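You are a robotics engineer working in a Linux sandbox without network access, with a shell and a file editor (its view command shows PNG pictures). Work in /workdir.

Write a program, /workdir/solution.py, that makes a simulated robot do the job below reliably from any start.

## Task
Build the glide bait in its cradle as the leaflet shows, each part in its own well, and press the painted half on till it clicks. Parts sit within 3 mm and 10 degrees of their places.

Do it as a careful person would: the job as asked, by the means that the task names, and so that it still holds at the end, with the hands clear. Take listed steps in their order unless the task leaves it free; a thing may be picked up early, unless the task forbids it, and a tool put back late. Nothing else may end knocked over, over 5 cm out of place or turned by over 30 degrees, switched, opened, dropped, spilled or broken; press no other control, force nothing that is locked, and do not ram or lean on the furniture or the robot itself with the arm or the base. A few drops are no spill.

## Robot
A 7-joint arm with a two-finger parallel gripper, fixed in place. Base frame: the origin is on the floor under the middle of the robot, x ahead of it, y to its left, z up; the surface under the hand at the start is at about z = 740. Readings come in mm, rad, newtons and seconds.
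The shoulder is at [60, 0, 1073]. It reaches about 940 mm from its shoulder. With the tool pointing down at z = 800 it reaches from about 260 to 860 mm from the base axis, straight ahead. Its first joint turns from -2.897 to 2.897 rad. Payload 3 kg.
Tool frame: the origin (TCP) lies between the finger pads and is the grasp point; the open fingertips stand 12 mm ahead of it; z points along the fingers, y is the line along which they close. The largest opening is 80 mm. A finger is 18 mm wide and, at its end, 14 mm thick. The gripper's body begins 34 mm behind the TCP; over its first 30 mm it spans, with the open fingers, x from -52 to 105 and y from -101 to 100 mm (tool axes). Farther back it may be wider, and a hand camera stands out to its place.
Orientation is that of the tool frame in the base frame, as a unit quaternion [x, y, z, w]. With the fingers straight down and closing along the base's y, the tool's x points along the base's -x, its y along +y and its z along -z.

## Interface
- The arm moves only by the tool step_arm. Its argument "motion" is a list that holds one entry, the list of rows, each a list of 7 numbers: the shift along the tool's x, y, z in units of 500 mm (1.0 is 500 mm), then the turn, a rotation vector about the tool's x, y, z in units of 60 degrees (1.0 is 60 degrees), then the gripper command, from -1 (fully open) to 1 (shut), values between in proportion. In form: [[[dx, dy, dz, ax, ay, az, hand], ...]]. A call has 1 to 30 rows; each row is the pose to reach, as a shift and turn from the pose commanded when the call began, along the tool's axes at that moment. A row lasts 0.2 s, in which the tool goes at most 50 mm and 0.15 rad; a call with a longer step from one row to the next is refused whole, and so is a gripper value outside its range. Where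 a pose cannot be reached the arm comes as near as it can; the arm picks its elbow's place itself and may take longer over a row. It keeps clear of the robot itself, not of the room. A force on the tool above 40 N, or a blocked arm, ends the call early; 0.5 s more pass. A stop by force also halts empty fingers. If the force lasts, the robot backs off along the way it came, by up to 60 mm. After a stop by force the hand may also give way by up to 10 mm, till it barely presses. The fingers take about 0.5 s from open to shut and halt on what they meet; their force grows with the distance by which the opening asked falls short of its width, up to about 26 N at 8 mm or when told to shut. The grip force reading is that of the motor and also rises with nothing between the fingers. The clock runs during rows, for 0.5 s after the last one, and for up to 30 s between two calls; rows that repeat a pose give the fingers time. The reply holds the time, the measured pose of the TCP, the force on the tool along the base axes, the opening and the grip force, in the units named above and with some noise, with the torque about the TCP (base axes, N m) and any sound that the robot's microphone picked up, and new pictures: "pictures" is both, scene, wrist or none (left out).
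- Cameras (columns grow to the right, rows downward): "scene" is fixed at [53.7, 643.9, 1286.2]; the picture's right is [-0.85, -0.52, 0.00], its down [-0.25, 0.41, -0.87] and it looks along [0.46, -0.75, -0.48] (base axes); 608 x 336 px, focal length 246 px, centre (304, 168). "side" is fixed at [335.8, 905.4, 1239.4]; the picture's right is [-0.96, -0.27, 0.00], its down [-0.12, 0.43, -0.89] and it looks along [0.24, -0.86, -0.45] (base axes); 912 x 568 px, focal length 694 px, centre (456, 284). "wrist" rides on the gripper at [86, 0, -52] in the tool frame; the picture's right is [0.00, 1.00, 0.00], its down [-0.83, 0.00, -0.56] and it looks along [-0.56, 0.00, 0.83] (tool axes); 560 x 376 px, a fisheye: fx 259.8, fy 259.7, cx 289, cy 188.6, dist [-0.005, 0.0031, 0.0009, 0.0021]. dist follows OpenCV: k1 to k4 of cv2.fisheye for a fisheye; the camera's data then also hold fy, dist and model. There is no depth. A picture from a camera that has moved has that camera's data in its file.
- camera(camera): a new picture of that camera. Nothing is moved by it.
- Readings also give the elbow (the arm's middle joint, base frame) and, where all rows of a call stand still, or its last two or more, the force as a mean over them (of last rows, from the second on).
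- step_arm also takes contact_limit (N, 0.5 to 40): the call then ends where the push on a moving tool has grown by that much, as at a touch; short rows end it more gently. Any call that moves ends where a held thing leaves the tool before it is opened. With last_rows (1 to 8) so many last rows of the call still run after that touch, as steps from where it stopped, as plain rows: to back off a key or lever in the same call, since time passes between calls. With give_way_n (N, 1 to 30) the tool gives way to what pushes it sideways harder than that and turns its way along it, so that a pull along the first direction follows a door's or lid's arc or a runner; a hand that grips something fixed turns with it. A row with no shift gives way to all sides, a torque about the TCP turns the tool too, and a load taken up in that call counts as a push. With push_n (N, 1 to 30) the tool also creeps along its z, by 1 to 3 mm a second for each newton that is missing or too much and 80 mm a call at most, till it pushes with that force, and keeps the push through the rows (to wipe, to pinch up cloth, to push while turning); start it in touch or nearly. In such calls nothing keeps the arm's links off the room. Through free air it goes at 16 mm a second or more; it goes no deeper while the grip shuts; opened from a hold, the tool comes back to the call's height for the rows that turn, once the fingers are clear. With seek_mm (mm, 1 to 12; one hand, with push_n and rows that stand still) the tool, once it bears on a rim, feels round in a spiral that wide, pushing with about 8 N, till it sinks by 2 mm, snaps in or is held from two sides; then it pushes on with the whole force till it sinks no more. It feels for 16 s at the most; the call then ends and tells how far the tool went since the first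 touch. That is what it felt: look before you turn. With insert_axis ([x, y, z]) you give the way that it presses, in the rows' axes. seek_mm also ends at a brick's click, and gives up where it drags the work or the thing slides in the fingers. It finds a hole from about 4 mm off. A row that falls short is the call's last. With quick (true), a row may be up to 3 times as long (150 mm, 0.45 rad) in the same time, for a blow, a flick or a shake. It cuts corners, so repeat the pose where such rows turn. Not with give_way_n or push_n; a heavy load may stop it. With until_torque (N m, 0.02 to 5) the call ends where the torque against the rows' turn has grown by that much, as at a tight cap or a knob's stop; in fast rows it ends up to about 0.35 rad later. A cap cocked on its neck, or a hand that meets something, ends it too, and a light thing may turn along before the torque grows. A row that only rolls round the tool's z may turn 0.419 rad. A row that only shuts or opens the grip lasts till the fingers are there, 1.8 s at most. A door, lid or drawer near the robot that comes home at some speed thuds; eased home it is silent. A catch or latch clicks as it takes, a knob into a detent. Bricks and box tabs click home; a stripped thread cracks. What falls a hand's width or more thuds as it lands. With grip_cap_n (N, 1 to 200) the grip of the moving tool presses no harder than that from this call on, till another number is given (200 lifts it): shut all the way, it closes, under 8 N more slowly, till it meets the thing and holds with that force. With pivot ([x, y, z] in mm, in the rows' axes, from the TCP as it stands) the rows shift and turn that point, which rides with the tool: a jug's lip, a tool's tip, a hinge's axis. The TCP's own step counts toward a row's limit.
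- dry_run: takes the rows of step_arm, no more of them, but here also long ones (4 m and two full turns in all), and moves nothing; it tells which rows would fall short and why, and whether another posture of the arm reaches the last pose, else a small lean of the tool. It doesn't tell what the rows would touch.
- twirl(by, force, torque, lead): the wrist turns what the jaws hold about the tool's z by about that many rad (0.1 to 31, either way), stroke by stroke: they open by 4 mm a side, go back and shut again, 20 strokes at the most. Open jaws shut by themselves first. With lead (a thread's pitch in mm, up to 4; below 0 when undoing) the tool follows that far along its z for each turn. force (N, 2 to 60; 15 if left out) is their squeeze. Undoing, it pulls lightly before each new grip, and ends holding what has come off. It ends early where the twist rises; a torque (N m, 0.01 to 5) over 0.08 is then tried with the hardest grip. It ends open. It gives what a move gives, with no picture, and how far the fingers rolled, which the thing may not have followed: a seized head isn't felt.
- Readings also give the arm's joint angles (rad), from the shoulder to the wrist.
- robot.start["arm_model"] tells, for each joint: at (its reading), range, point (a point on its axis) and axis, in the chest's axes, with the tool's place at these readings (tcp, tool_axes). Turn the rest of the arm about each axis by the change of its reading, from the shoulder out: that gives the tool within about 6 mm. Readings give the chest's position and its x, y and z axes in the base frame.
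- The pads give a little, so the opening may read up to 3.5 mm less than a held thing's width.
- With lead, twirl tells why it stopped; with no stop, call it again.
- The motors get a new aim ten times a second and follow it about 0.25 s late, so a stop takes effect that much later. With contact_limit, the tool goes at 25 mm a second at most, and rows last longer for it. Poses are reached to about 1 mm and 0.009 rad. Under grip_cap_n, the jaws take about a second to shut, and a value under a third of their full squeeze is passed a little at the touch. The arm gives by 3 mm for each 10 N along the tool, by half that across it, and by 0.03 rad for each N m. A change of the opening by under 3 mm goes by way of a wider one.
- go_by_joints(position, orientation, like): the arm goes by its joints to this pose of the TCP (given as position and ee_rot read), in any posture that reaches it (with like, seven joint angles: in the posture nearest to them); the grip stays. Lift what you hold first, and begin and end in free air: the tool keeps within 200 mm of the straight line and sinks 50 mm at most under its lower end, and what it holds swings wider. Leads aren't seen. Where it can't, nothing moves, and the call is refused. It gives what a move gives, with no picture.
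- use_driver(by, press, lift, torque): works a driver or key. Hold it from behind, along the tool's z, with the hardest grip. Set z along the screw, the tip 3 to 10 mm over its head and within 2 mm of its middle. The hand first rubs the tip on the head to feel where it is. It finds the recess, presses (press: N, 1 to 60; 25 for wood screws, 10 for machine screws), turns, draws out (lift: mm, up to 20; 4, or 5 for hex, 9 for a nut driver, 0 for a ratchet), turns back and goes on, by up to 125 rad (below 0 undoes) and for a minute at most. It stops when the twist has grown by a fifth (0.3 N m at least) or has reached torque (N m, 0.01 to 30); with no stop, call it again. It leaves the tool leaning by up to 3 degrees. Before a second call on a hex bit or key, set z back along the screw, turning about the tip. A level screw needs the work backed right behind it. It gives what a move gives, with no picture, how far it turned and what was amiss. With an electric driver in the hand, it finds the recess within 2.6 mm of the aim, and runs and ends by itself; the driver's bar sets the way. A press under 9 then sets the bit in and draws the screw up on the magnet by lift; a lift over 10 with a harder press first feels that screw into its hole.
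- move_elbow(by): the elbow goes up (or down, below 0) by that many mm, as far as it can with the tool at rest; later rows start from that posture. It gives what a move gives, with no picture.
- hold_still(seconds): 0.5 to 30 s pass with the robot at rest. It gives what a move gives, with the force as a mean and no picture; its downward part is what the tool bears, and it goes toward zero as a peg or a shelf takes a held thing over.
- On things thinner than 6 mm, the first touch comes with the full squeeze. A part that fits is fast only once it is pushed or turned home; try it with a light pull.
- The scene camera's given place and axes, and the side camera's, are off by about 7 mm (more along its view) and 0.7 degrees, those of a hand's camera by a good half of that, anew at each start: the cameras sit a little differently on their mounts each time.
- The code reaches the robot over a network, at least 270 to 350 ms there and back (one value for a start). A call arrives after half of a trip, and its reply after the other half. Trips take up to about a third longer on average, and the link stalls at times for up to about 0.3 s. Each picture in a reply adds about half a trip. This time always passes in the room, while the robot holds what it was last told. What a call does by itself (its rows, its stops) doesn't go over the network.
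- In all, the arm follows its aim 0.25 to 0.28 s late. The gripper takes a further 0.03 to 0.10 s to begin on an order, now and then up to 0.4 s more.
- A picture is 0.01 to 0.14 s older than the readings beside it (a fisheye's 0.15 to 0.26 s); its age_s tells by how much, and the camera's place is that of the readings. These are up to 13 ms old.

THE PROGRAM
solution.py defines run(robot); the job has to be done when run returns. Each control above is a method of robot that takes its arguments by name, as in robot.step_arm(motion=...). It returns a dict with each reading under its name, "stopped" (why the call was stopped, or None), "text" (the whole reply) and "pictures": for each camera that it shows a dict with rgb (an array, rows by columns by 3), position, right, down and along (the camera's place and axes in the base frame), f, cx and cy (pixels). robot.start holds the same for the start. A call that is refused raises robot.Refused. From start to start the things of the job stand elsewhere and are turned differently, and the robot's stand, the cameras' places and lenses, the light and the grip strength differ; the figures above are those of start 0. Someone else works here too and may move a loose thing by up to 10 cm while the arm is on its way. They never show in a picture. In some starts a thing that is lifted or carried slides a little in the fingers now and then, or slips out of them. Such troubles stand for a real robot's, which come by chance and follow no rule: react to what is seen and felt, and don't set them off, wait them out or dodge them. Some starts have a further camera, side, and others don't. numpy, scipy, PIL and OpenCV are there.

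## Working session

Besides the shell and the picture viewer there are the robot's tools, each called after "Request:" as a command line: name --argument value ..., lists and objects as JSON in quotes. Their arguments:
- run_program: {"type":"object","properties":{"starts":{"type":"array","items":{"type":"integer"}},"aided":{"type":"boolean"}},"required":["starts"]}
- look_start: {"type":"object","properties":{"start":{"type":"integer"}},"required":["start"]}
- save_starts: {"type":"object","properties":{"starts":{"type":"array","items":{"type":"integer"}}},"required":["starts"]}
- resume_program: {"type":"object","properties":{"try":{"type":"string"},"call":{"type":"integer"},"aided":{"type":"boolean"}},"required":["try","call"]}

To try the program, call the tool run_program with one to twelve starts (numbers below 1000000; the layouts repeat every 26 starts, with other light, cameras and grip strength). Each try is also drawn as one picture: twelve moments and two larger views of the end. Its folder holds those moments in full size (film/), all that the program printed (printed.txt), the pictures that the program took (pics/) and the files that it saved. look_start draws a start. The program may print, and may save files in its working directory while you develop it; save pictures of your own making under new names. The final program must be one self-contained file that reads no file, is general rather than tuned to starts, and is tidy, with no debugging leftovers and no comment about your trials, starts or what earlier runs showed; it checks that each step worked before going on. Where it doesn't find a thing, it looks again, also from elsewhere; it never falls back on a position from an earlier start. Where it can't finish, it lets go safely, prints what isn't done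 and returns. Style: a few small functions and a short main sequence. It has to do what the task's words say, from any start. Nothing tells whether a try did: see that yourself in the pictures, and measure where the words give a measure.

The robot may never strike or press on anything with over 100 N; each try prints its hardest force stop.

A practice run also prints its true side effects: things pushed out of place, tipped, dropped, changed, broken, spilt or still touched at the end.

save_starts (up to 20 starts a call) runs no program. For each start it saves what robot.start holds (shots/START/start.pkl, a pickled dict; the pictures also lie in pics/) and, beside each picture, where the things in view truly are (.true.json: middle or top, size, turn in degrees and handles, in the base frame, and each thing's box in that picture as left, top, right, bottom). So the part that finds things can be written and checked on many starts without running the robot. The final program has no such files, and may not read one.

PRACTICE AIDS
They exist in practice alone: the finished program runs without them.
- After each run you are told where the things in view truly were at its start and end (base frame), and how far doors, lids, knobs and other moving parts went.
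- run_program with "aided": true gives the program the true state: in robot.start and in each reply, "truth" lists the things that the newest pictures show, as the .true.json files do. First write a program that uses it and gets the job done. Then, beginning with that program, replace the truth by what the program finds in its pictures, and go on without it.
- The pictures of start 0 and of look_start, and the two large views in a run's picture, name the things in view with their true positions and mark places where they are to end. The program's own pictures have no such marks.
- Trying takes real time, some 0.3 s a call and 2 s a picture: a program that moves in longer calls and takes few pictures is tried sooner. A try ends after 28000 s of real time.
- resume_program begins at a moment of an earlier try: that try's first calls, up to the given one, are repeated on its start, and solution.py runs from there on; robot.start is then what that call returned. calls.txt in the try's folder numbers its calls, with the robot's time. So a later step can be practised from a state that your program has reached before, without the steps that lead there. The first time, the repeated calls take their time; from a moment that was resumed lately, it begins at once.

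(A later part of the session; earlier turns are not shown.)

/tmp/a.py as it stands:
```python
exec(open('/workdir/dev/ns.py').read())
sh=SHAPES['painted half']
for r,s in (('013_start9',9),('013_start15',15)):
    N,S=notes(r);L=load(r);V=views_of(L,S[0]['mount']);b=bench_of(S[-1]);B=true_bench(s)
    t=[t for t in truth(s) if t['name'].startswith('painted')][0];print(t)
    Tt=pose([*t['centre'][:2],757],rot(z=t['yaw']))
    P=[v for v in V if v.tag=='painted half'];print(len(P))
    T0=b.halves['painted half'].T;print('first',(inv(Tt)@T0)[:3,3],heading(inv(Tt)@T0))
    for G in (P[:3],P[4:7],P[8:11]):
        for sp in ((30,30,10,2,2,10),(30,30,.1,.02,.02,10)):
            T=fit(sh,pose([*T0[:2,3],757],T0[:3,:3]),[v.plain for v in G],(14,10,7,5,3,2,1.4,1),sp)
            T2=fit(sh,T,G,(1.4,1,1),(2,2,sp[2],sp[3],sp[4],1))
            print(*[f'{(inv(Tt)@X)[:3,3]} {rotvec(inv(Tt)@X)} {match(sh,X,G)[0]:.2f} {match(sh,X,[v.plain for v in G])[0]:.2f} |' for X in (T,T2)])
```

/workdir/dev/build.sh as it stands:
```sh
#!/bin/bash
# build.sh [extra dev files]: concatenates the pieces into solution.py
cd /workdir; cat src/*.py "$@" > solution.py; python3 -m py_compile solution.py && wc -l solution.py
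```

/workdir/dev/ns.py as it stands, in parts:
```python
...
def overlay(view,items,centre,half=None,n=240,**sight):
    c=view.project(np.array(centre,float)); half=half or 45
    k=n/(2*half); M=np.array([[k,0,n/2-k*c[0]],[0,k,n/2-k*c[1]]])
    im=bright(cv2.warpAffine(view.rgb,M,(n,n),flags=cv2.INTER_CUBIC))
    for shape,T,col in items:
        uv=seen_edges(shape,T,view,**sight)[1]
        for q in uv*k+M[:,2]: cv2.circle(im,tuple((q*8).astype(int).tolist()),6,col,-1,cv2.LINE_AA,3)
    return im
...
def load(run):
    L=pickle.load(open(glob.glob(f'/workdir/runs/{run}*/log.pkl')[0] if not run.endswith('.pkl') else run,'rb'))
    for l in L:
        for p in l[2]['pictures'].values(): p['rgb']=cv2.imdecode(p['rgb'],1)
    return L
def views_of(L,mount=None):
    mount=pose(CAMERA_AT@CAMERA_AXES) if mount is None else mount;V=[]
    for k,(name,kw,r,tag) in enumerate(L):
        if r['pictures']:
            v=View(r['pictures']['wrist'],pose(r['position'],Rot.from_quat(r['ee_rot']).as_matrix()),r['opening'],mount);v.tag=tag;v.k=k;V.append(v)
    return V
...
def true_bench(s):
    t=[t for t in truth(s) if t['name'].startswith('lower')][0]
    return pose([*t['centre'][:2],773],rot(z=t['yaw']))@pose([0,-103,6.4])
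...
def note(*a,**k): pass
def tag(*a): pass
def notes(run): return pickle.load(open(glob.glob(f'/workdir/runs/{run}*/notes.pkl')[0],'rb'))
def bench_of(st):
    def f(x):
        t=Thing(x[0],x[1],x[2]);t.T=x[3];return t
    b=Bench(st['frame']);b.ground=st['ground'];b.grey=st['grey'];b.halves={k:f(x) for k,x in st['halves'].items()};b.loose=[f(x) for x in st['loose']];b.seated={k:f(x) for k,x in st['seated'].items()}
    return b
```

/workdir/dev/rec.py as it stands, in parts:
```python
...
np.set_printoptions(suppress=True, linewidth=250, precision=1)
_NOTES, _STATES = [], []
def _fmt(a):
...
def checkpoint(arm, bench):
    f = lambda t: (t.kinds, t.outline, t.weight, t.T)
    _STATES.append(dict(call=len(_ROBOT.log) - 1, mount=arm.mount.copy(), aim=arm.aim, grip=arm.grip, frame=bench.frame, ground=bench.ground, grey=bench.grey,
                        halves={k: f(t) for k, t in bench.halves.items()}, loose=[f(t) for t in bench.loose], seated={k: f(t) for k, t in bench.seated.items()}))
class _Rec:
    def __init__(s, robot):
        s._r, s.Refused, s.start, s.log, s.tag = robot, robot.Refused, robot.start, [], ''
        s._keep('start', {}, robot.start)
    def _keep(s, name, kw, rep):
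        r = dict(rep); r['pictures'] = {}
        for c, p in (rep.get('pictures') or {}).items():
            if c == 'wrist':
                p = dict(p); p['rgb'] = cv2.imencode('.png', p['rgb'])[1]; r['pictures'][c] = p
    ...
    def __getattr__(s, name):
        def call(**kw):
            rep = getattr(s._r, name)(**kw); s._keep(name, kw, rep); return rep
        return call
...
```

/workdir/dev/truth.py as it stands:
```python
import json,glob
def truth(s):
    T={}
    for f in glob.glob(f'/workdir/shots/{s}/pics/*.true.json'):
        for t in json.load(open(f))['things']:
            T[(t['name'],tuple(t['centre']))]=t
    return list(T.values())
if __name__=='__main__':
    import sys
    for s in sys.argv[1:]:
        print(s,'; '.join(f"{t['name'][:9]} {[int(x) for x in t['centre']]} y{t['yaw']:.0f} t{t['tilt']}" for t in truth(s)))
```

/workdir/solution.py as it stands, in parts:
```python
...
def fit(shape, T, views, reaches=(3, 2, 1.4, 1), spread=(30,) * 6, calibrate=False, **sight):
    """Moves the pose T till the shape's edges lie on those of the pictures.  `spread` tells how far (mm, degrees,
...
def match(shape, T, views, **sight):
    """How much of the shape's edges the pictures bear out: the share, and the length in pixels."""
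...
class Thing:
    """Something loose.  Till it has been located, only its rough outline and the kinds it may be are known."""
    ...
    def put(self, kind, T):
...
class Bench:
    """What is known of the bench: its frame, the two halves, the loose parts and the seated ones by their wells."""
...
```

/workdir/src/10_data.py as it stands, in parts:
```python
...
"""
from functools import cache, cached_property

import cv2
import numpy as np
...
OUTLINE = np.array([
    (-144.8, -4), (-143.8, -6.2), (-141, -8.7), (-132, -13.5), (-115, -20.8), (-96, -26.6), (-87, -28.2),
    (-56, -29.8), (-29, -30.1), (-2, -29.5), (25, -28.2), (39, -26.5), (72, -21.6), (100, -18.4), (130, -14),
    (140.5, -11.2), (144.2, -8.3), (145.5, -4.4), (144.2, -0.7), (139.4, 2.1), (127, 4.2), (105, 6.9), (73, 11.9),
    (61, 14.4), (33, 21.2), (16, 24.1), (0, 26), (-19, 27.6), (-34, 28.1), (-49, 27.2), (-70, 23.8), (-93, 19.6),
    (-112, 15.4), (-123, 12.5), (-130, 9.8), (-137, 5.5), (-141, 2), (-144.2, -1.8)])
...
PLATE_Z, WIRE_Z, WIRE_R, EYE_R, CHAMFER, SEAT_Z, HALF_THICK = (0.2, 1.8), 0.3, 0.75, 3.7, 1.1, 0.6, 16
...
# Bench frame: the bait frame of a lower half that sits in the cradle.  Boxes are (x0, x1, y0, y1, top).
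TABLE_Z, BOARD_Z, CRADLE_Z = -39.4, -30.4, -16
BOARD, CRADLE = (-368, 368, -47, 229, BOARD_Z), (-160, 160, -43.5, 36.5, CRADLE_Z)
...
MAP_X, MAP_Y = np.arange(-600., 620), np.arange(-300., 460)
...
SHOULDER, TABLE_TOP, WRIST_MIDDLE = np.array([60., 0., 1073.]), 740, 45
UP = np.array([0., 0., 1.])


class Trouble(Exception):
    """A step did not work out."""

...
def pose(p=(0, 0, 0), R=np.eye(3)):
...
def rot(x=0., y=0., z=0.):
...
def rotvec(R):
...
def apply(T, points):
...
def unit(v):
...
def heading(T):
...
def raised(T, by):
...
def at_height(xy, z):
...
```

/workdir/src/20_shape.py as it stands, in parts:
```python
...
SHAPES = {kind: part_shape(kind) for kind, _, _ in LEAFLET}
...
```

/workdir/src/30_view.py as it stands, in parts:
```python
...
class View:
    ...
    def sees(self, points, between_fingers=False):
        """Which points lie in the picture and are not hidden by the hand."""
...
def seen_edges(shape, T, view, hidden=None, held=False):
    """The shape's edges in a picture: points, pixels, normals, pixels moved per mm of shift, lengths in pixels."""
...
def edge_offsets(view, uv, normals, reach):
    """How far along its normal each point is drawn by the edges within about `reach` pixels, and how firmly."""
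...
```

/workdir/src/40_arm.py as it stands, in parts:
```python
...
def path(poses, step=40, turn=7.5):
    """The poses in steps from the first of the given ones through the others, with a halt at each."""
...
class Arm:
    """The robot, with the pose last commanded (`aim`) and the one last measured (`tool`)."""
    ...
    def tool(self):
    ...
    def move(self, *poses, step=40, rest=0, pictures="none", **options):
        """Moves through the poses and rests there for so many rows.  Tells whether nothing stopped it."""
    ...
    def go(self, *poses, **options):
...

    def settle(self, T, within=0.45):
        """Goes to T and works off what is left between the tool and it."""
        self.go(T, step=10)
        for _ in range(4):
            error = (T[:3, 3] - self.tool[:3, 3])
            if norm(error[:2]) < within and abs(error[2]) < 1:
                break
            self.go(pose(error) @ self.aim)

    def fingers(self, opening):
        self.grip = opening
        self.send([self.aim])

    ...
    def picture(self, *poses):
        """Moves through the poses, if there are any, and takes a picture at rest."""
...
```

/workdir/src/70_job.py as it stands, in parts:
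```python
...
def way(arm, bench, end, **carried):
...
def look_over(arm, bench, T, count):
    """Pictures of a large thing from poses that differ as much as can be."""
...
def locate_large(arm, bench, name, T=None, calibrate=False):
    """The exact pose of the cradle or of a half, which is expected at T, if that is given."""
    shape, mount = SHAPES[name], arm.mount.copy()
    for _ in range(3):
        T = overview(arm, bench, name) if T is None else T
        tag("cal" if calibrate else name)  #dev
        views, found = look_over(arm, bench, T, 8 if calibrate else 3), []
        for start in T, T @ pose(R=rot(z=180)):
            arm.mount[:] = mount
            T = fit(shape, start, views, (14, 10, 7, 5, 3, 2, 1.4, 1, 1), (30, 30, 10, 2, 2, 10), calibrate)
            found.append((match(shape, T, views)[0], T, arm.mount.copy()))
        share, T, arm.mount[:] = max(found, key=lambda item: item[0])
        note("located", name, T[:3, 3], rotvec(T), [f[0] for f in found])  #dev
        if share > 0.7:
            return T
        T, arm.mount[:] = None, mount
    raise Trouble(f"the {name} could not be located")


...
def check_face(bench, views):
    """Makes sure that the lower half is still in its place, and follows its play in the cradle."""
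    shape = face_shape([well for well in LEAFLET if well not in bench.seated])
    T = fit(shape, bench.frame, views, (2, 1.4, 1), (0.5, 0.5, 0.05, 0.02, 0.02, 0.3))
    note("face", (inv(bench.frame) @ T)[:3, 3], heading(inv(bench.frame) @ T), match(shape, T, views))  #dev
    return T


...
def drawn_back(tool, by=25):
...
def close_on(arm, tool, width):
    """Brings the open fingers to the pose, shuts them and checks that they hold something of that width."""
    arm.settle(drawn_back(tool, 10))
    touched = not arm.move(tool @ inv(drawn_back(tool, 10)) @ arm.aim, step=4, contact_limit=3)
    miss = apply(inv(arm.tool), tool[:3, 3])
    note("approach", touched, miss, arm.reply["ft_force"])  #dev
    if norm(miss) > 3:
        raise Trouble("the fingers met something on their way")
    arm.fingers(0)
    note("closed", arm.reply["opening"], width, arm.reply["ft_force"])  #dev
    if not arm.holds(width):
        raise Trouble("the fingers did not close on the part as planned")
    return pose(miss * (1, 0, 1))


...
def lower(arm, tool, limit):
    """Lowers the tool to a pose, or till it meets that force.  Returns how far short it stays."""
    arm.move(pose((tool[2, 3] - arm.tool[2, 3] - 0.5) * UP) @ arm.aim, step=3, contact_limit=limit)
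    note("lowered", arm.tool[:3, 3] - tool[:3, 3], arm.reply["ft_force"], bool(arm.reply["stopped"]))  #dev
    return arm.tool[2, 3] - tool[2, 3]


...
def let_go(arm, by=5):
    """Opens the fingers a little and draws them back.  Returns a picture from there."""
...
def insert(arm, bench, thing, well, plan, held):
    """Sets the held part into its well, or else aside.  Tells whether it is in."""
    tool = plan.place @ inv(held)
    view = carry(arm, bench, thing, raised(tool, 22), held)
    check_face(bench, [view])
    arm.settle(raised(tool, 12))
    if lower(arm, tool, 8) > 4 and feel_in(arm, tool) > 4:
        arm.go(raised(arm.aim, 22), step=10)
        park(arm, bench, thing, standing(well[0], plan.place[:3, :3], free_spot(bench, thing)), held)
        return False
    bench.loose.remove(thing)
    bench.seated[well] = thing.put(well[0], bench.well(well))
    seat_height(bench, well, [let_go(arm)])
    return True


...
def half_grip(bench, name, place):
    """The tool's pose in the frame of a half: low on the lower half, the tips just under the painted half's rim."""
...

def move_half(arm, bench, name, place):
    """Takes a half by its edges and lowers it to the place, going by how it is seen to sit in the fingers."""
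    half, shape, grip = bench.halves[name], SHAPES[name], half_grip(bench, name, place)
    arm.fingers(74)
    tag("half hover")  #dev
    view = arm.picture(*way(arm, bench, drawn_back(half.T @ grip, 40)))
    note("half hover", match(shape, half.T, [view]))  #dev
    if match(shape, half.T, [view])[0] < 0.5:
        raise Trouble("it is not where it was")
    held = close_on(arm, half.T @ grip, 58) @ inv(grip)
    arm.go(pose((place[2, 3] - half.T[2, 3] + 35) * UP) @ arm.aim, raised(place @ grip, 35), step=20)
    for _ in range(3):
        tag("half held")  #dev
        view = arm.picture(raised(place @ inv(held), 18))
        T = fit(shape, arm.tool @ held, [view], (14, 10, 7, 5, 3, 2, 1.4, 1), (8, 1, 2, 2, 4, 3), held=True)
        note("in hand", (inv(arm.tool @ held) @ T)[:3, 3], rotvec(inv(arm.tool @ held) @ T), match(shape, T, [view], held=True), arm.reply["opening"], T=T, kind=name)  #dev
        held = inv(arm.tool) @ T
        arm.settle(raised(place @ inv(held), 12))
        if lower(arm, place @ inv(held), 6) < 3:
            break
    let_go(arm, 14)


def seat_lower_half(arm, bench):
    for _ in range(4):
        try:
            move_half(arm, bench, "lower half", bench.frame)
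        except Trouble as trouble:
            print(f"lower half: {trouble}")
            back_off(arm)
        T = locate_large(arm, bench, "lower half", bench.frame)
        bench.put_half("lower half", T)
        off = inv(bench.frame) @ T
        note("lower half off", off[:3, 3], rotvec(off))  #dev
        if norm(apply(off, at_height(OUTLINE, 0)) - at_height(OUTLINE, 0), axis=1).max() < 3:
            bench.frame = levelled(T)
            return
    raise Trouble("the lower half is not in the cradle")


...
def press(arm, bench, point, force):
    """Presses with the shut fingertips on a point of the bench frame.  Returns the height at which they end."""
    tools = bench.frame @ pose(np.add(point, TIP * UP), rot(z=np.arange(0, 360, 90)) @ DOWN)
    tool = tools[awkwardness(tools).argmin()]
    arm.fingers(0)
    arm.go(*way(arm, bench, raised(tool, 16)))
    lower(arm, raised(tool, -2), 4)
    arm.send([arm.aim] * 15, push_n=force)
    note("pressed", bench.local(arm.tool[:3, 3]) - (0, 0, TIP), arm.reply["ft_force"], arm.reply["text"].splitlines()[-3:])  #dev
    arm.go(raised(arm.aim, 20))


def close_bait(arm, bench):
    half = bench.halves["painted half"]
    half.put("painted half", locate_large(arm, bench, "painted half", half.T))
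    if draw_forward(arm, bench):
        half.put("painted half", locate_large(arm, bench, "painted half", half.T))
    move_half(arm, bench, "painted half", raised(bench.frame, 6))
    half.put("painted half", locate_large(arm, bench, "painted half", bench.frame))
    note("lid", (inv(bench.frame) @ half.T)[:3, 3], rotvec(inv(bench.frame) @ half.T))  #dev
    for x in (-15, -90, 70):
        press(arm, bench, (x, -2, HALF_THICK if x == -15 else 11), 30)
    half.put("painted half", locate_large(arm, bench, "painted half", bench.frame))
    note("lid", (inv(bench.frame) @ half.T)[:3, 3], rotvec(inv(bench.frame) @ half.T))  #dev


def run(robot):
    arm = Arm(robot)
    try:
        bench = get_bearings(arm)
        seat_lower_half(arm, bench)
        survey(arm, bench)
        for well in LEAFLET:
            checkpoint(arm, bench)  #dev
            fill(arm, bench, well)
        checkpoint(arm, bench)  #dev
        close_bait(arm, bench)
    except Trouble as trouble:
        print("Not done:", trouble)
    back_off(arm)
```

```bash
cd /workdir && python3 - <<'E'
import sys;sys.path.insert(0,'dev')
from truth import truth
import collections
print(collections.Counter(t['name'] for s in range(26) for t in truth(s)))
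E
sed -i "s/    t=\[t for t in truth(s).*//; s/    Tt=pose.*/    Tt=B@pose([0,195,-22.4])/" /tmp/a.py; python3 /tmp/a.py
```

```text
Counter({'grey lead weight': 104, 'brass rattle': 77, 'short hook hanger': 52, 'blue dowel': 50, 'lower bait half': 26, 'long line tie': 26, 'green back fin': 26, 'yellow back fin': 26, 'red belly fin': 26, 'orange tail fin': 2, 'upper bait half': 1})
11
first [-9.62  6.63  6.  ] -1.4775722785752145e-14
[  3.29  11.94 -21.4 ] [1.78 1.   1.19] 0.65 0.65 | [  2.77   7.36 -12.99] [1.97 0.83 0.92] 0.73 0.73 |
[-0.18  1.61 -0.19] [-0.   -0.    0.14] 0.85 0.80 | [-0.21  1.41 -0.36] [-0.01 -0.    0.14] 0.85 0.80 |
[  3.57   8.31 -14.9 ] [ 0.36 -0.06  0.51] 0.67 0.68 | [ 1.4   3.   -4.68] [-2.52 -1.12 -0.45] 0.85 0.80 |
[ 0.02  1.74 -0.16] [-0. -0.  0.] 0.83 0.78 | [ 0.02  1.53 -0.29] [-0.01 -0.   -0.02] 0.85 0.79 |
[ 0.16  2.74 -3.85] [-4.69 -0.01  0.05] 0.86 0.84 | [-0.47  1.13 -0.9 ] [-6.56  0.17  0.12] 0.90 0.86 |
[-0.24  1.71 -0.13] [-0.    0.    0.04] 0.81 0.77 | [-0.23  1.54 -0.25] [-0.01  0.    0.04] 0.83 0.78 |
11
first [-0.67 14.    6.  ] -3.246114675024301e-14
[-1.06  1.45 -1.71] [-3.25 -1.   -0.57] 0.88 0.85 | [-1.16  1.14 -1.06] [-3.09 -1.19 -0.65] 0.88 0.83 |
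[-0.46  1.15 -0.16] [-0.   -0.   -0.09] 0.86 0.78 | [-0.46  1.11 -0.3 ] [-0.   -0.01 -0.1 ] 0.86 0.78 |
[-0.7   1.49 -1.86] [-3.44 -0.58 -0.36] 0.88 0.86 | [-0.8   1.11 -1.22] [-3.48 -0.73 -0.42] 0.88 0.85 |
[-0.26  1.17 -0.17] [-0.   -0.   -0.07] 0.85 0.78 | [-0.31  1.12 -0.32] [-0.   -0.01 -0.06] 0.85 0.79 |
[-1.47  1.72 -1.79] [-3.17 -0.58 -0.45] 0.89 0.85 | [-1.58  1.24 -0.82] [-3.3  -0.99 -0.6 ] 0.89 0.84 |
[-0.9   1.37 -0.15] [-0.   -0.   -0.15] 0.84 0.78 | [-0.97  1.34 -0.27] [-0.   -0.01 -0.14] 0.84 0.79 |
```

```bash
cd /workdir && cat > /tmp/a.py <<'E'
exec(open('/workdir/dev/ns.py').read())
sh=SHAPES['painted half'];ims=[]
for r,s in (('013_start15',15),('013_start3',3),):
    N,S=notes(r);L=load(r);V=views_of(L,S[0]['mount']);B=true_bench(s)
    Tt=B@pose([0,196,-22.4])
    G=[v for v in V if v.sees(apply(Tt,at_height(OUTLINE,0))).mean()>0.6 and norm(v.eye-Tt[:3,3])<230]
    print(len(G),[v.tag for v in G])
    T=fit(sh,Tt,[v.plain for v in G[:12]],(3,2,1.4,1),(30,30,.01,.002,.002,10));print((inv(Tt)@T)[:3,3],heading(inv(Tt)@T))
    for v in G[::len(G)//3][:3]:
        ims.append(overlay(v,[(sh,T,(0,255,255))],T[:3,3],half=200,n=640))
cv2.imwrite('/tmp/a.png',np.vstack([np.hstack(ims[:3]),np.hstack(ims[3:])])[...,::-1])
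E
python3 /tmp/a.py
```

```text
10 ['survey', 'painted half', 'painted half', 'painted half', 'painted half', 'painted half', 'painted half', 'painted half', 'painted half', 'painted half']
[-0.55  0.12 -0.  ] -0.08851493914451658
4 ['survey', 'locate', 'locate', 'locate']
[-0.57 -0.33  0.  ] 0.0752614874221468
```

View /tmp/a.png

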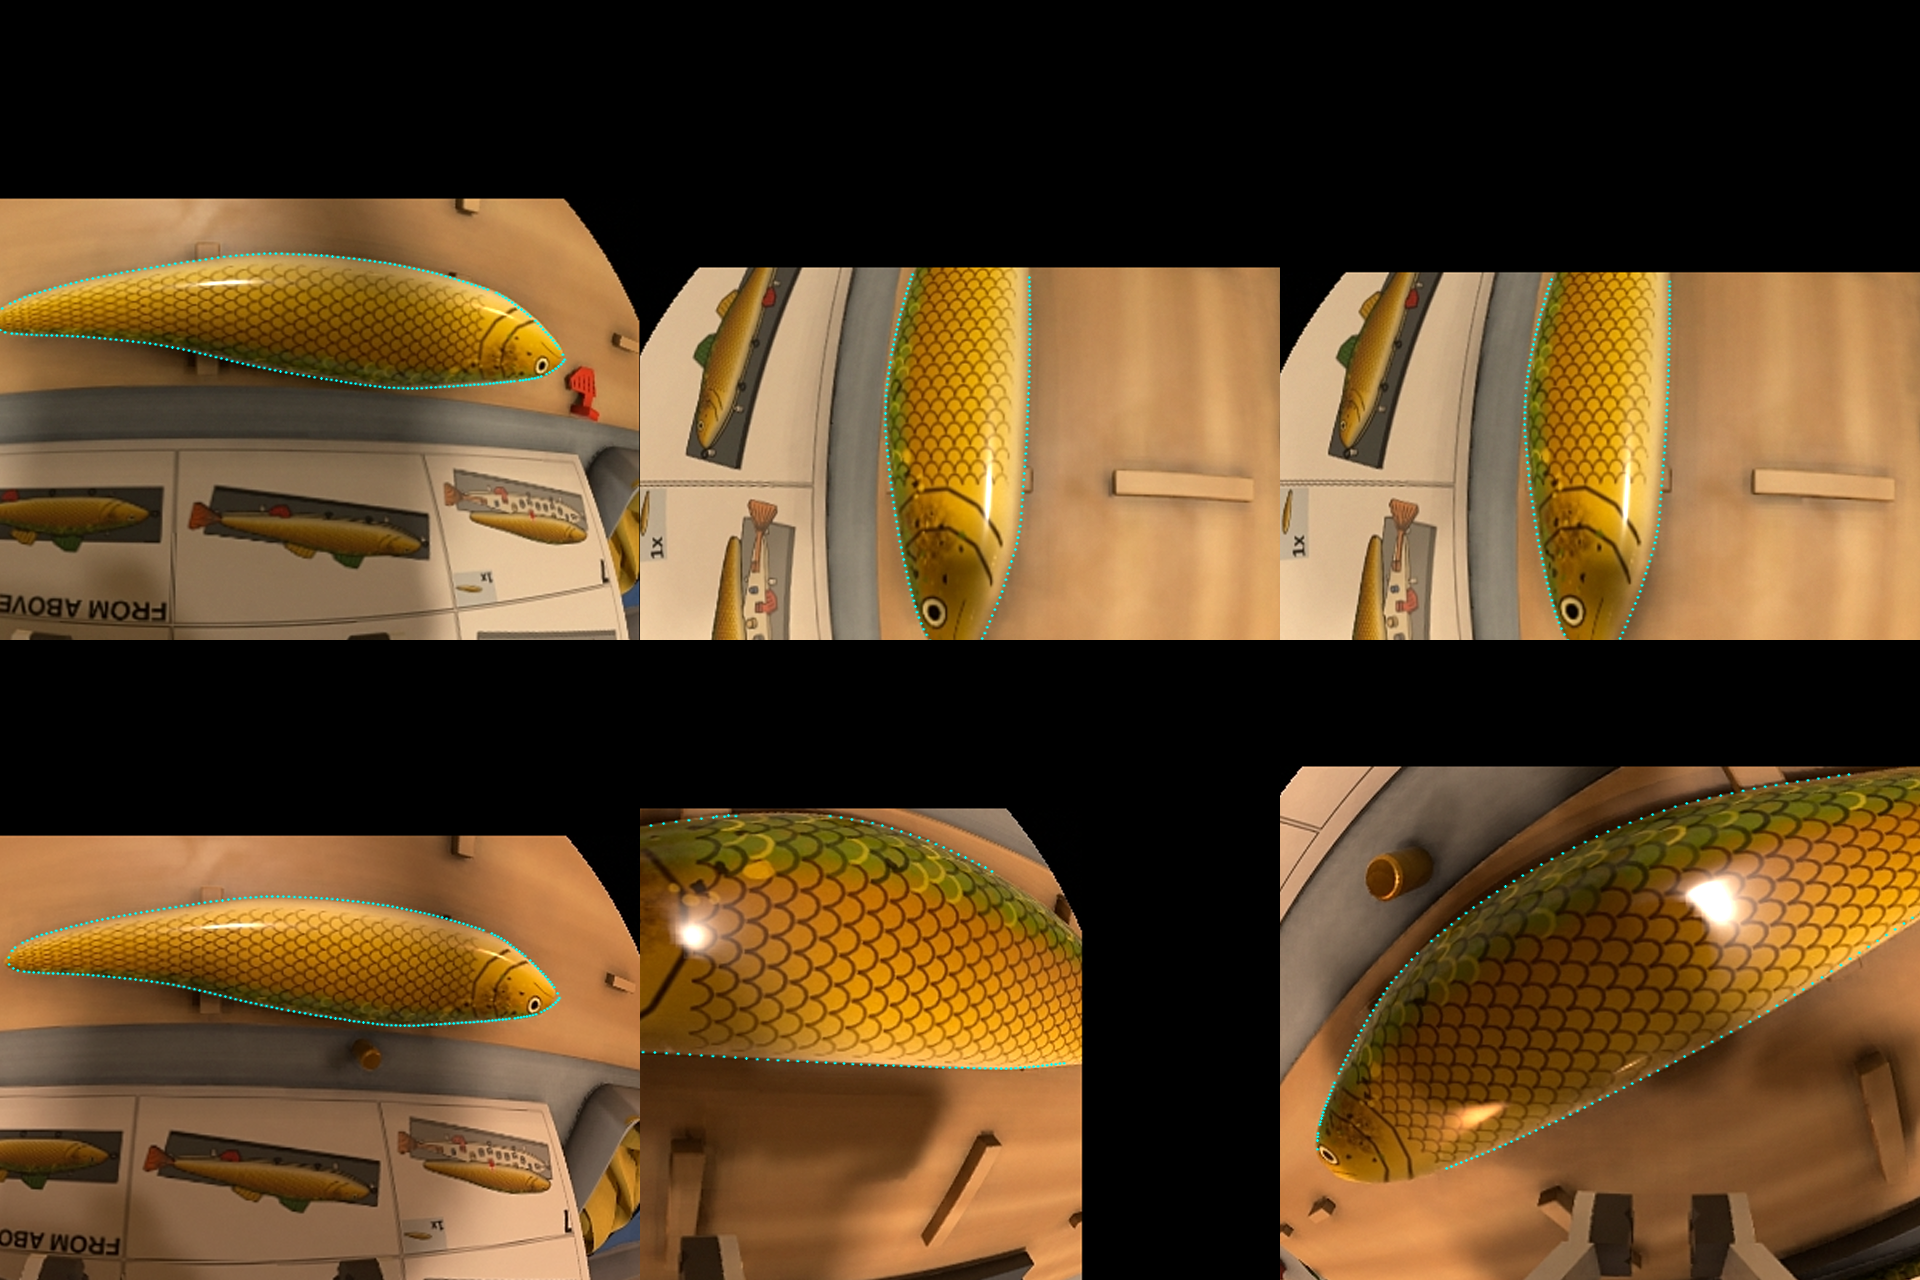

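```bash
cd /workdir && cat > /tmp/a.py <<'E'
exec(open('/workdir/dev/ns.py').read())
sh=SHAPES['painted half'];D=[]
for r,s in (('013_start15',15),('013_start3',3),('013_start9',9),('013_start7',7)):
    N,S=notes(r);L=load(r);V=views_of(L,S[0]['mount']);B=true_bench(s)
    Tt=B@pose([0,196,-22.4])
    G=[v for v in V if v.sees(apply(Tt,at_height(OUTLINE,0))).mean()>0.4 and norm(v.eye-Tt[:3,3])<260 and v.tag in('survey','locate','painted half','cal')]
    G=G[::len(G)//14+1]
    T=fit(sh,Tt,[v.plain for v in G],(3,2,1.4,1),(30,30,.01,.002,.002,10));print(len(G),(inv(Tt)@T)[:3,3],heading(inv(Tt)@T))
    for v in G:
        P,uv,n,pull,l=seen_edges(sh,T,v);o,f=edge_offsets(v.plain,uv,n,1.6)
        Pl=apply(inv(T),P);out=unit(pull@T[:3,:3]);k=norm(pull,axis=1)
        mid=np.c_[np.clip(Pl[:,0],-125,130),np.interp(Pl[:,0],[-145,-40,60,145],[-3,-1,-4,-5]),0*k+5]
        sg=np.sign(np.sum(out*(Pl-mid),1))
        D.append(np.c_[Pl,o/k*sg,f,np.degrees(np.arcsin(out[:,2]*sg)),Pl[:,1]>mid[:,1]])
        del v.plain
D=np.vstack(D);D=D[D[:,4]>.6]
for side in 0,1:
  print('side',side)
  for e0 in range(-70,70,15):
    row=[]
    for x0,x1 in ((-150,-135),(-135,-110),(-110,-70),(-70,-20),(-20,30),(30,80),(80,130),(130,150)):
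        m=(D[:,6]==side)&(D[:,5]>=e0)&(D[:,5]<e0+15)&(D[:,0]>=x0)&(D[:,0]<x1)
        row.append('%5.2f(%3d)'%(np.median(D[m,3]),m.sum()) if m.sum()>4 else ' '*10)
    print('%4d'%e0,*row)
E
python3 /tmp/a.py
```

```text
10 [-0.34  0.21 -0.  ] 0.005376956240345852
10 [-0.27 -0.15  0.  ] 0.04811593101100264
11 [ 0.26  0.08 -0.  ] -0.026417399481093316
12 [-1.05 -0.02 -0.  ] 0.12135763267582667
side 0
 -70                                                                                        
 -55                                  -0.54( 33) -0.42( 80) -0.59( 80)  0.12( 80)  0.25( 14)
 -40 -0.29( 10) -0.09( 34) -0.56(134) -0.68(252) -0.72(260) -0.66(227) -0.21(227) -0.50( 31)
 -25 -0.49( 41) -0.65(110) -0.52(203) -0.90(213) -1.10(194) -0.84(160) -0.18( 75) -0.73( 20)
 -10 -0.56( 23) -0.30( 24) -0.41( 85) -0.50(138) -0.64(139) -0.94(135) -0.43( 84) -1.50( 11)
   5 -0.72(  6) -0.24( 23)  0.02( 71)  0.06( 35)                                  -1.16(  8)
  20 -1.11( 29)  0.01( 60)  0.26( 38) -0.00( 37)  0.10( 20)  0.65( 11)                      
  35            -0.05( 10) -0.87( 16)  0.02( 16) -0.88( 36) -0.59( 46)  0.48( 39)           
  50            -0.52(  9) -0.61( 10)                       -0.51( 10)                      
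  65                                                                                        
side 1
 -70                                                                                        
 -55                                                                                        
 -40  0.28(  5)  0.14( 11)  0.09( 14)  0.01(  7) -0.48( 10) -0.12( 15) -0.21( 20)           
 -25             0.06(  6) -0.06( 17) -0.54( 40) -0.40( 31) -0.04( 18) -0.10( 20)           
 -10            -0.11(  6)  0.04( 32) -0.24(  7) -0.76(  6) -0.71( 14)                      
   5  0.10( 26) -0.38( 23) -0.52( 10) -0.12( 22) -0.46( 16) -0.32( 36) -0.73( 68) -0.77( 21)
  20  0.11( 50) -0.20(137) -0.82(204) -0.84(117) -1.11( 68) -0.50( 41) -0.32( 59) -0.47( 31)
  35 -1.32( 13) -0.40( 36) -0.59(117) -1.23(290) -1.14(390) -0.30(421)  0.55(302) -0.80( 41)
  50 -1.54(  8) -1.81( 35) -1.72( 17) -2.11( 14) -1.03( 19) -0.72( 13)  0.45( 11)           
  65                                                                                        
```

```bash
cd /workdir && python3 - <<'E'
p='src/40_arm.py';s=open(p).read()
a=s.index('    def settle(');b=s.index('    def fingers(')
s=s[:a]+s[b:]
open(p,'w').write(s)
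p='src/70_job.py';s=open(p).read()
s=s.replace('''        views, found = look_over(arm, bench, T, 8 if calibrate else 3), []
        for start in T, T @ pose(R=rot(z=180)):
            arm.mount[:] = mount
            T = fit(shape, start, views, (14, 10, 7, 5, 3, 2, 1.4, 1, 1), (30, 30, 10, 2, 2, 10), calibrate)
            found.append((match(shape, T, views)[0], T, arm.mount.copy()))
''','''        views, found = look_over(arm, bench, T, 8 if calibrate else 3), []
        starts = [(T, (30, 30, 10, 2, 2, 10), 0)]
        if name == "painted half":
            views = [view.plain for view in views]
            starts += [(pose(at_height(T[:2, 3], bench.frame[2, 3] + z), rot(z=heading(T))), LEVEL, 0.06)
                       for z in (TABLE_Z, BOARD_Z, RAIL_Z, 0, 9 + SEAT_Z)]
        for (start, spread, credit), flip in product(starts, (0, 180)):
            arm.mount[:] = mount
            T = fit(shape, start @ pose(R=rot(z=flip)), views, FAR, spread, calibrate)
            found.append((match(shape, T, views)[0] + credit, T, arm.mount.copy()))
''')
s=s.replace('''    arm.settle(drawn_back(tool, 10))
    touched = not arm.move(tool @ inv(drawn_back(tool, 10)) @ arm.aim, step=4, contact_limit=3)
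''','''    arm.go(drawn_back(tool, 14), step=10)
    touched = not arm.move(tool, step=4, contact_limit=3)
''')
s=s.replace('''    arm.move(pose((tool[2, 3] - arm.tool[2, 3] - 0.5) * UP) @ arm.aim, step=3, contact_limit=limit)''','''    arm.move(raised(tool, -0.5), step=3, contact_limit=limit)''')
s=s.replace("arm.settle(raised(tool, 12))","arm.go(raised(tool, 14))")
a=s.index('def move_half(');b=s.index('def seat_lower_half(')
s=s[:a]+'''def move_half(arm, bench, name, place):
    """Takes a half by its edges and lowers it to the place, going by how it is seen to sit in the fingers."""
    half, shape, grip = bench.halves[name], SHAPES[name], half_grip(bench, name, place)
    arm.fingers(74)
    tag("half hover")  #dev
    view = arm.picture(*way(arm, bench, drawn_back(half.T @ grip, 40)))
    note("half hover", match(shape, half.T, [view]))  #dev
    if match(shape, half.T, [view])[0] < 0.5:
        raise Trouble("it is not where it was")
    held = close_on(arm, half.T @ grip, 58) @ inv(grip)
    view = arm.picture()  #dev
    T = fit(shape, arm.tool @ held, [view.plain], FAR, (8, 1, 0.1, 0.1, 0.1, 3), held=True)  #dev
    note("at grip", (inv(arm.tool @ held) @ T)[:3, 3], rotvec(inv(arm.tool @ held) @ T), match(shape, T, [view], held=True), T=T, kind=name)  #dev
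    arm.go(pose((place[2, 3] - half.T[2, 3] + 25) * UP) @ arm.aim, raised(place @ grip, 25), step=20)
    for _ in range(3):
        tag("half held")  #dev
        view = arm.picture(raised(place @ inv(held), 14))
        T = fit(shape, arm.tool @ held, [view.plain], FAR, (8, 1, 0.1, 0.1, 0.1, 3), held=True)
        note("in hand", (inv(arm.tool @ held) @ T)[:3, 3], rotvec(inv(arm.tool @ held) @ T), match(shape, T, [view], held=True), arm.reply["opening"], T=T, kind=name)  #dev
        if lower(arm, place @ inv(held), 6) < 2:
            break
    let_go(arm, 14)


'''+s[b:]
s=s.replace('''arm.reply["text"].splitlines()[-3:])''','''arm.reply["text"].splitlines()[-3:], list(arm.reply))''')
s=s.replace('''    half = bench.halves["painted half"]
    half.put("painted half", locate_large(arm, bench, "painted half", half.T))
    if draw''','''    half = bench.halves["painted half"]
    views = look_over(arm, bench, bench.frame, 3)
    bench.frame = check_face(bench, views)
    half.put("painted half", locate_large(arm, bench, "painted half", half.T))
    if draw''')
s=s.replace("(0.5, 0.5, 0.05, 0.02, 0.02, 0.3))","(2, 2, 0.02, 0.005, 0.005, 1))")
open(p,'w').write(s)
p='src/10_data.py';s=open(p).read()
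s=s.replace("TABLE_Z, BOARD_Z, CRADLE_Z = -39.4, -30.4, -16","TABLE_Z, BOARD_Z, RAIL_Z, CRADLE_Z = -39.4, -30.4, -22.4, -16")
s=s.replace("from functools import cache, cached_property\n","from functools import cache, cached_property\nfrom itertools import product\n")
s=s.replace('''UP = np.array([0., 0., 1.])
''','''UP = np.array([0., 0., 1.])

# For fitting: how far edges are sought, round by round (pixels), and the spread of a thing that stays level.
FAR, LEVEL = (14, 10, 7, 5, 3, 2, 1.4, 1, 1), (30, 30, 0.02, 0.005, 0.005, 10)
''')
open(p,'w').write(s)
E
cat > dev/resume.py <<'E'
"""resume.py RUN K 'body': builds solution.py that restores checkpoint K of RUN and runs the body"""
exec(open('/workdir/dev/ns.py').read())
import base64,zlib,subprocess
N,S=notes(sys.argv[1]);st=S[int(sys.argv[2])];print('call',st['call'])
body=sys.argv[3].replace('\\n','\n').replace('\n','\n    ')
open('/tmp/resume_part.py','w').write(f'''

def run(robot):
    import pickle, base64, zlib
    st = pickle.loads(zlib.decompress(base64.b64decode({base64.b64encode(zlib.compress(pickle.dumps(st)))!r})))
    arm = Arm(robot); arm.mount[:] = st['mount']; arm.aim, arm.grip = st['aim'], st['grip']
    def f(x):
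        t = Thing(x[0], x[1], x[2]); t.T = x[3]; return t
    bench = b = Bench(st['frame']); b.ground = st['ground']; b.grey = st['grey']
    b.halves = {{k: f(x) for k, x in st['halves'].items()}}; b.loose = [f(x) for x in st['loose']]; b.seated = {{k: f(x) for k, x in st['seated'].items()}}
    checkpoint(arm, bench)
    {body}
''')
subprocess.run(['/workdir/dev/build.sh','/tmp/resume_part.py','/workdir/dev/rec.py'])
E
python3 - <<'E'
p='/workdir/dev/rec.py';s=open(p).read()
s=s.replace('''            rep = getattr(s._r, name)(**kw)''','''            if _tm.time() - s.t0 > _WALL: raise RuntimeError('wall cap')
            rep = getattr(s._r, name)(**kw)''').replace("        s._keep('start'","        s.t0 = _tm.time()\n        s._keep('start'").replace("_NOTES, _STATES = [], []","_NOTES, _STATES, _WALL = [], [], 4200")
open(p,'w').write(s)
E
python3 dev/resume.py 013_start15 -1 'close_bait(arm, bench)\narm.picture(raised(arm.aim, 40))'
```

```text
1425 solution.py
call 415
```

Request:
resume_program --try "013_start15" --call 415

```text
start 15: the program ran to its end; ended at 1184 s after 46 calls; force stops 3, the hardest at 40 N; side effects: none; picture: runs/015_start15/film.png
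truly, at the start (base frame, mm): lower bait half middle [661.0, 199.0, 765.0], turned -90.0 degrees; grey lead weight middle [623.0, -231.0, 749.0], turned -154.0 degrees; grey lead weight middle [642.0, -77.0, 758.0], turned -41.0 degrees; grey lead weight middle [727.0, -131.0, 758.0], turned 145.0 degrees; grey lead weight middle [786.0, -143.0, 758.0], turned 103.0 degrees; brass rattle middle [614.0, -149.0, 758.0], turned 144.0 degrees; brass rattle middle [607.0, -111.0, 758.0], turned 114.0 degrees; brass rattle middle [628.0, -185.0, 749.0], turned -7.0 degrees; blue dowel middle [662.0, 22.0, 758.0], turned -110.0 degrees; blue dowel middle [578.0, -10.0, 758.0], turned -39.0 degrees; short hook hanger middle [525.0, -92.0, 754.0], turned 65.0 degrees; short hook hanger middle [630.0, -304.0, 749.0], turned 157.0 degrees; long line tie middle [767.0, 2.0, 758.0], turned 73.0 degrees; green back fin middle [521.0, 425.0, 754.0], turned 163.0 degrees; yellow back fin middle [589.0, 412.0, 754.0], turned -83.0 degrees; red belly fin middle [768.0, 381.0, 754.0], turned -101.0 degrees
truly, at the end (base frame, mm): lower bait half middle [713.0, 68.0, 761.0], turned -59.0 degrees; grey lead weight middle [712.0, 44.0, 769.0], turned 16.0 degrees; grey lead weight middle [661.0, 130.0, 773.0], turned 46.0 degrees; grey lead weight middle [680.0, 95.0, 771.0], turned -160.0 degrees; grey lead weight middle [688.0, 77.0, 774.0], turned -177.0 degrees; brass rattle middle [623.0, -160.0, 755.0], turned -140.0 degrees; brass rattle middle [608.0, -111.0, 758.0], turned 110.0 degrees; brass rattle middle [522.0, 261.0, 769.0], turned -12.0 degrees; blue dowel middle [494.0, 299.0, 744.0], turned -75.0 degrees; blue dowel middle [590.0, -15.0, 753.0], turned -114.0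 degrees; short hook hanger middle [526.0, -92.0, 754.0], turned 65.0 degrees; short hook hanger middle [644.0, -310.0, 746.0], turned 71.0 degrees; long line tie middle [775.0, 2.0, 758.0], turned 101.0 degrees; green back fin middle [500.0, 470.0, 750.0], turned -117.0 degrees; yellow back fin middle [589.0, 412.0, 754.0], turned -83.0 degrees; red belly fin middle [768.0, 381.0, 754.0], turned -101.0 degrees
calls 46 pictures 21 cpu 24 wall 185 sim 1183.2
```

```bash
cd /workdir; cat runs/015_start15/notes.txt | cut -c1-260; cat runs/015_start15/printed.txt | tail -5; head -30 runs/015_start15/calls.txt; head -30 runs/013_start15/calls.txt | tail -18
```

```text
3 t1059 face [ 0.7 -3.   0. ] -0.30 (0.43 891.29)
6 t1071 located painted half [763.8 205.2 748.8] [  0.   -0.  -89.5] (0.70 0.50 0.69 0.62 0.78 0.68 0.77 0.65 0.56 0.52 0.54 0.63)
6 t1071 pull [-65.5 -61.1 -56.7 -52.3 -47.9 -43.5 -39.1 -34.7 -30.3 -25.9 -21.5 -17.1]
9 t1082 lowered [ -96.9 -139.8   27.7] (-0.50 -0.10 1.60) True
13 t1094 located painted half [754.4 199.4 756.7] [ -0.   -0.  -89.8] (0.76 0.51 0.41 0.46 0.69 0.50 0.79 0.51 0.46 0.42 0.38 0.38)
15 t1102 half hover (0.94 524.48)
17 t1105 approach False [ 0.78 -0.19 -0.25] (0.10 0.30 0.20)
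18 t1107 closed 56.40 58 (0.00 0.00 0.30)
19 t1108 at grip [ 1.7 -0.4  0. ] [-0.   -0.06 -0.01] (0.91 713.29)
21 t1114 in hand [ 2.  -0.2  0. ] [ 0.   -0.09 -0.09] (0.92 715.71) 56.40
22 t1116 lowered [ 1.   0.5 -0.7] (0.00 0.30 -1.60) False
27 t1129 located painted half [559.6 199.5 764.4] [  2.   -1.3 -89.9] (0.91 0.54 0.54 0.45 0.66 0.52 0.77 0.56 0.58 0.50 0.48 0.51)
27 t1129 lid [  0.1   2.9 -14.8] [2.1 0.4 0.3]
30 t1140 lowered [0.41 0.88 0.65] (-0.60 -0.40 -0.40) False
31 t1144 pressed [-15.7  -1.4  -0.5] (-10.20 -5.80 30.50) (chest position: [-0.7, -0.2, 1072.9] chest axes: [[1.0, 0.0, 0.0008], [0.0, 1.0, 0.0004], [-0.0008, -0.0004, 1.0]] stops so far: 3, the hardest at 40 N) (stopped text t position ee_rot ft_force mean fo
35 t1150 lowered [ 0.   0.1 -9.5] (-0.60 -0.50 0.30) True
36 t1154 pressed [-90.3  -1.9  -0.6] (-8.20 -6.70 30.10) (chest position: [-0.7, -0.4, 1073.2] chest axes: [[1.0, 0.0, 0.0007], [0.0, 1.0, 0.0004], [-0.0007, -0.0004, 1.0]] stops so far: 3, the hardest at 40 N) (stopped text t position ee_rot ft_force mean for
40 t1160 lowered [ 0.1 -0.4 -9.4] (0.70 -0.30 0.30) True
41 t1164 pressed [70.3 -1.7 -0.5] (-9.40 -3.90 32.60) (chest position: [-0.7, -0.2, 1073.1] chest axes: [[1.0, 0.0, 0.0008], [0.0, 1.0, 0.0002], [-0.0008, -0.0002, 1.0]] stops so far: 3, the hardest at 40 N) (stopped text t position ee_rot ft_force mean force 
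45 t1176 located painted half [559.7 200.1 763.6] [  0.6  -0.7 -89.7] (0.91 0.54 0.53 0.47 0.64 0.51 0.78 0.55 0.56 0.48 0.49 0.48)
45 t1176 lid [ -0.5   2.9 -15.5] [ 0.81 -0.02  0.4 ]
calls 46 pictures 21 cpu 24 wall 185 sim 1183.2
1 2.7 s step_arm
2 7.2 s step_arm
3 11.3 s step_arm
4 17.5 s step_arm
5 20.1 s step_arm
6 24.8 s step_arm
7 27.0 s step_arm
8 30.3 s step_arm
9 33.3 s step_arm
10 36.2 s step_arm
11 39.0 s step_arm
12 46.5 s step_arm
13 48.2 s step_arm
14 51.5 s step_arm
15 54.8 s step_arm
16 56.9 s step_arm
17 59.6 s step_arm
18 61.5 s step_arm
19 62.4 s step_arm
20 63.4 s step_arm
21 64.4 s step_arm
22 65.5 s step_arm
23 66.9 s step_arm
24 68.5 s step_arm
25 71.2 s step_arm
26 72.6 s step_arm
27 73.9 s step_arm
28 74.9 s step_arm
29 76.0 s step_arm
30 77.0 s step_arm
13 50.0 s step_arm
14 53.2 s step_arm
15 56.5 s step_arm
16 58.9 s step_arm
17 61.6 s step_arm
18 63.6 s step_arm
19 64.6 s step_arm
20 65.6 s step_arm
21 66.7 s step_arm
22 67.7 s step_arm
23 69.1 s step_arm
24 70.9 s step_arm
25 73.6 s step_arm
26 75.0 s step_arm
27 76.6 s step_arm
28 77.6 s step_arm
29 78.7 s step_arm
30 79.7 s step_arm
```

View /workdir/runs/015_start15/film.png

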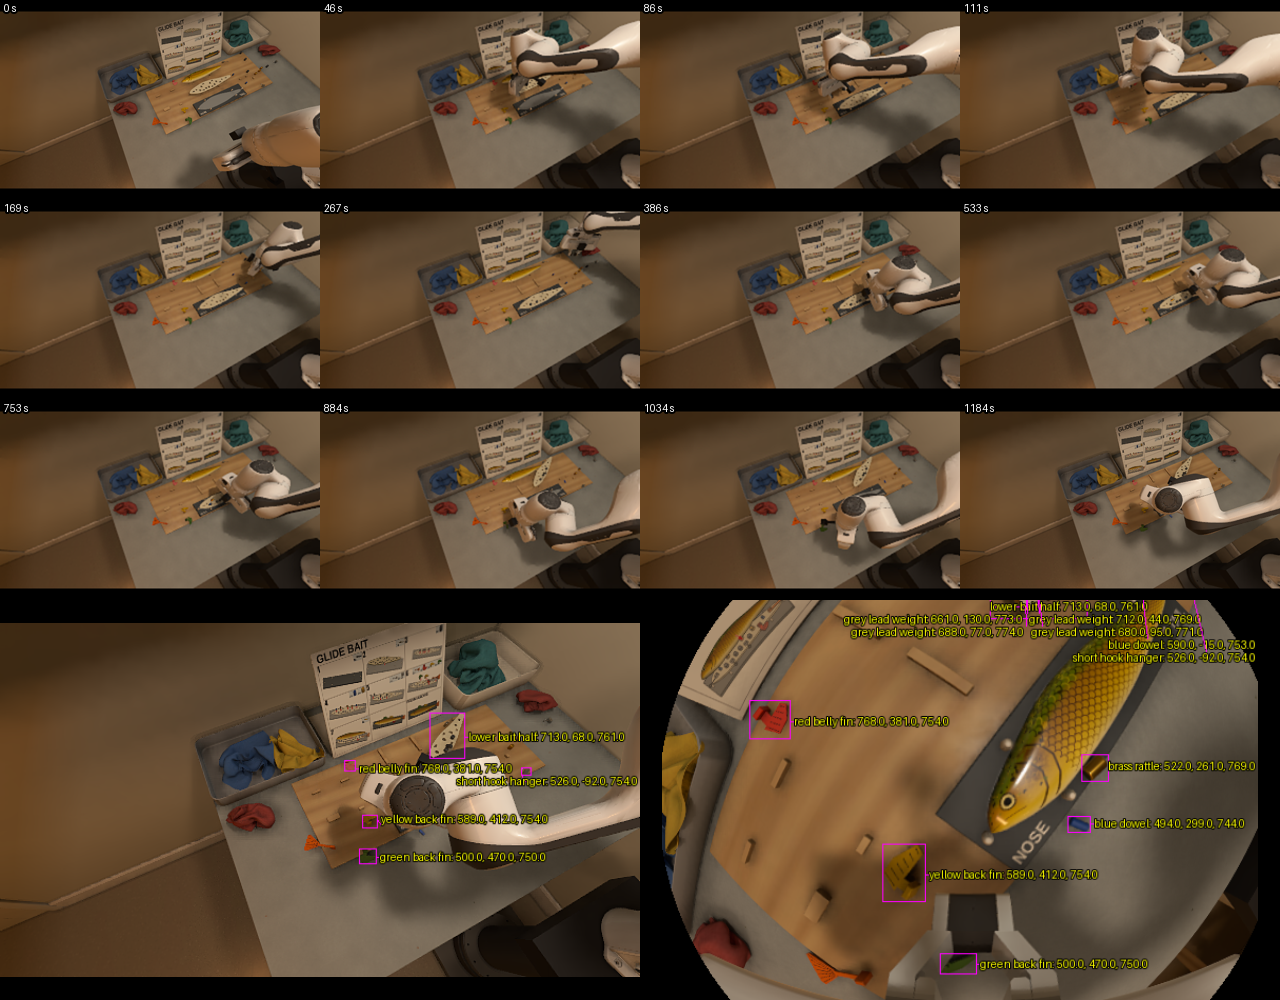

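```bash
cd /workdir && cat > /tmp/a.py <<'E'
exec(open('/workdir/dev/ns.py').read())
L=load('015_start15')
for k in (6,7,8,9,10,31):
    n,kw,r,t=L[k];print(k,len(kw['motion'][0]),{a:b for a,b in kw.items() if a!='motion'},r['position'],np.round(r['ee_rot'],2),r['stopped']);print('   ',r['text'][:900].replace('\n',' | ') if k in (8,9,31) else '')
print(list(L[31][2]))
N,S=notes('013_start15');b=bench_of(S[-1])
g=b.ground[:,600];print([(int(y),int(z)) for y,z in zip(MAP_Y,g) if 240<y<310][::6])
E
python3 /tmp/a.py
```

```text
6 8 {'pictures': 'wrist'} [609.1, 199.8, 830.3] [ 0.7  -0.66  0.18  0.18] None
    
7 1 {} [609.1, 199.7, 830.3] [ 0.7  -0.66  0.18  0.18] None
    
8 19 {'pictures': 'none'} [703.3, 80.7, 788.6] [-0.    1.   -0.01  0.1 ] None
    t: 1081.2 | position: [703.3, 80.7, 788.6] | ee_rot: [-0.003, 0.995, -0.013, 0.1] | ft_force: [-0.4, 0.2, 1.5] | wrist_torque: [-0.04, 0.0, -0.02] | opening: 59.6 | gripper_force: 0.1 | joint angles: [-0.255, 0.726, 0.363, 1.913, -0.698, 0.421, 0.618] | elbow: [327.9, -42.4, 1257.1] | joints allow a turn about the tool's z of: [2.618, -4.538] | chest position: [-0.1, 0.1, 1072.9] | chest axes: [[1.0, 0.0, 0.0], [0.0, 1.0, 0.0], [0.0, 0.0, 1.0]] | stops so far: 3, the hardest at 40 N
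9 9 {'pictures': 'none', 'contact_limit': 3} [703.1, 80.8, 788.6] [-0.    1.   -0.01  0.1 ] stopped in row 2: the force on the tool changed by as much as was asked; the commanded pose now lies on the row's line, as far along as the tool got
    t: 1082.4 | position: [703.1, 80.8, 788.6] | ee_rot: [-0.003, 0.995, -0.014, 0.1] | ft_force: [-0.5, -0.1, 1.6] | wrist_torque: [-0.05, 0.02, -0.01] | opening: 59.6 | gripper_force: 0.0 | joint angles: [-0.253, 0.724, 0.363, 1.913, -0.696, 0.419, 0.618] | elbow: [327.9, -42.4, 1257.1] | joints allow a turn about the tool's z of: [2.618, -4.538] | chest position: [-0.2, 0.1, 1072.9] | chest axes: [[1.0, 0.0, 0.0001], [0.0, 1.0, 0.0], [-0.0001, 0.0, 1.0]] | stops so far: 3, the hardest at 40 N | stopped in row 2: the force on the tool changed by as much as was asked; the commanded pose now lies on the row's line, as far along as the tool got
10 3 {'pictures': 'none'} [707.9, 81.1, 818.9] [-0.    1.   -0.01  0.1 ] None
    
31 15 {'push_n': 30} [555.4, 215.3, 791.1] [-0.7   0.71 -0.    0.  ] None
    t: 1144.0 | position: [555.4, 215.3, 791.1] | ee_rot: [-0.705, 0.709, -0.001, 0.001] | ft_force: [-10.2, -5.8, 30.5] | mean force: [-7.23, -4.17, 23.54] | wrist_torque: [-0.02, 0.19, 0.0] | opening: 0.0 | gripper_force: 19.6 | joint angles: [-0.394, 0.677, 0.749, 2.176, -0.846, 0.607, -0.585] | elbow: [308.7, -43.8, 1279.8] | joints allow a turn about the tool's z of: [4.014, -3.142] | chest position: [-0.7, -0.2, 1072.9] | chest axes: [[1.0, 0.0, 0.0008], [0.0, 1.0, 0.0004], [-0.0008, -0.0004, 1.0]] | stops so far: 3, the hardest at 40 N
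['stopped', 'text', 't', 'position', 'ee_rot', 'ft_force', 'mean force', 'wrist_torque', 'opening', 'gripper_force', 'joint angles', 'elbow', "joints allow a turn about the tool's z of", 'chest position', 'chest axes', 'stops so far', 'pictures']
[(241, -39), (247, -39), (253, -39), (259, -39), (265, -31), (271, -18), (277, -5), (283, 7), (289, 21), (295, 34), (301, 47), (307, 60)]
```

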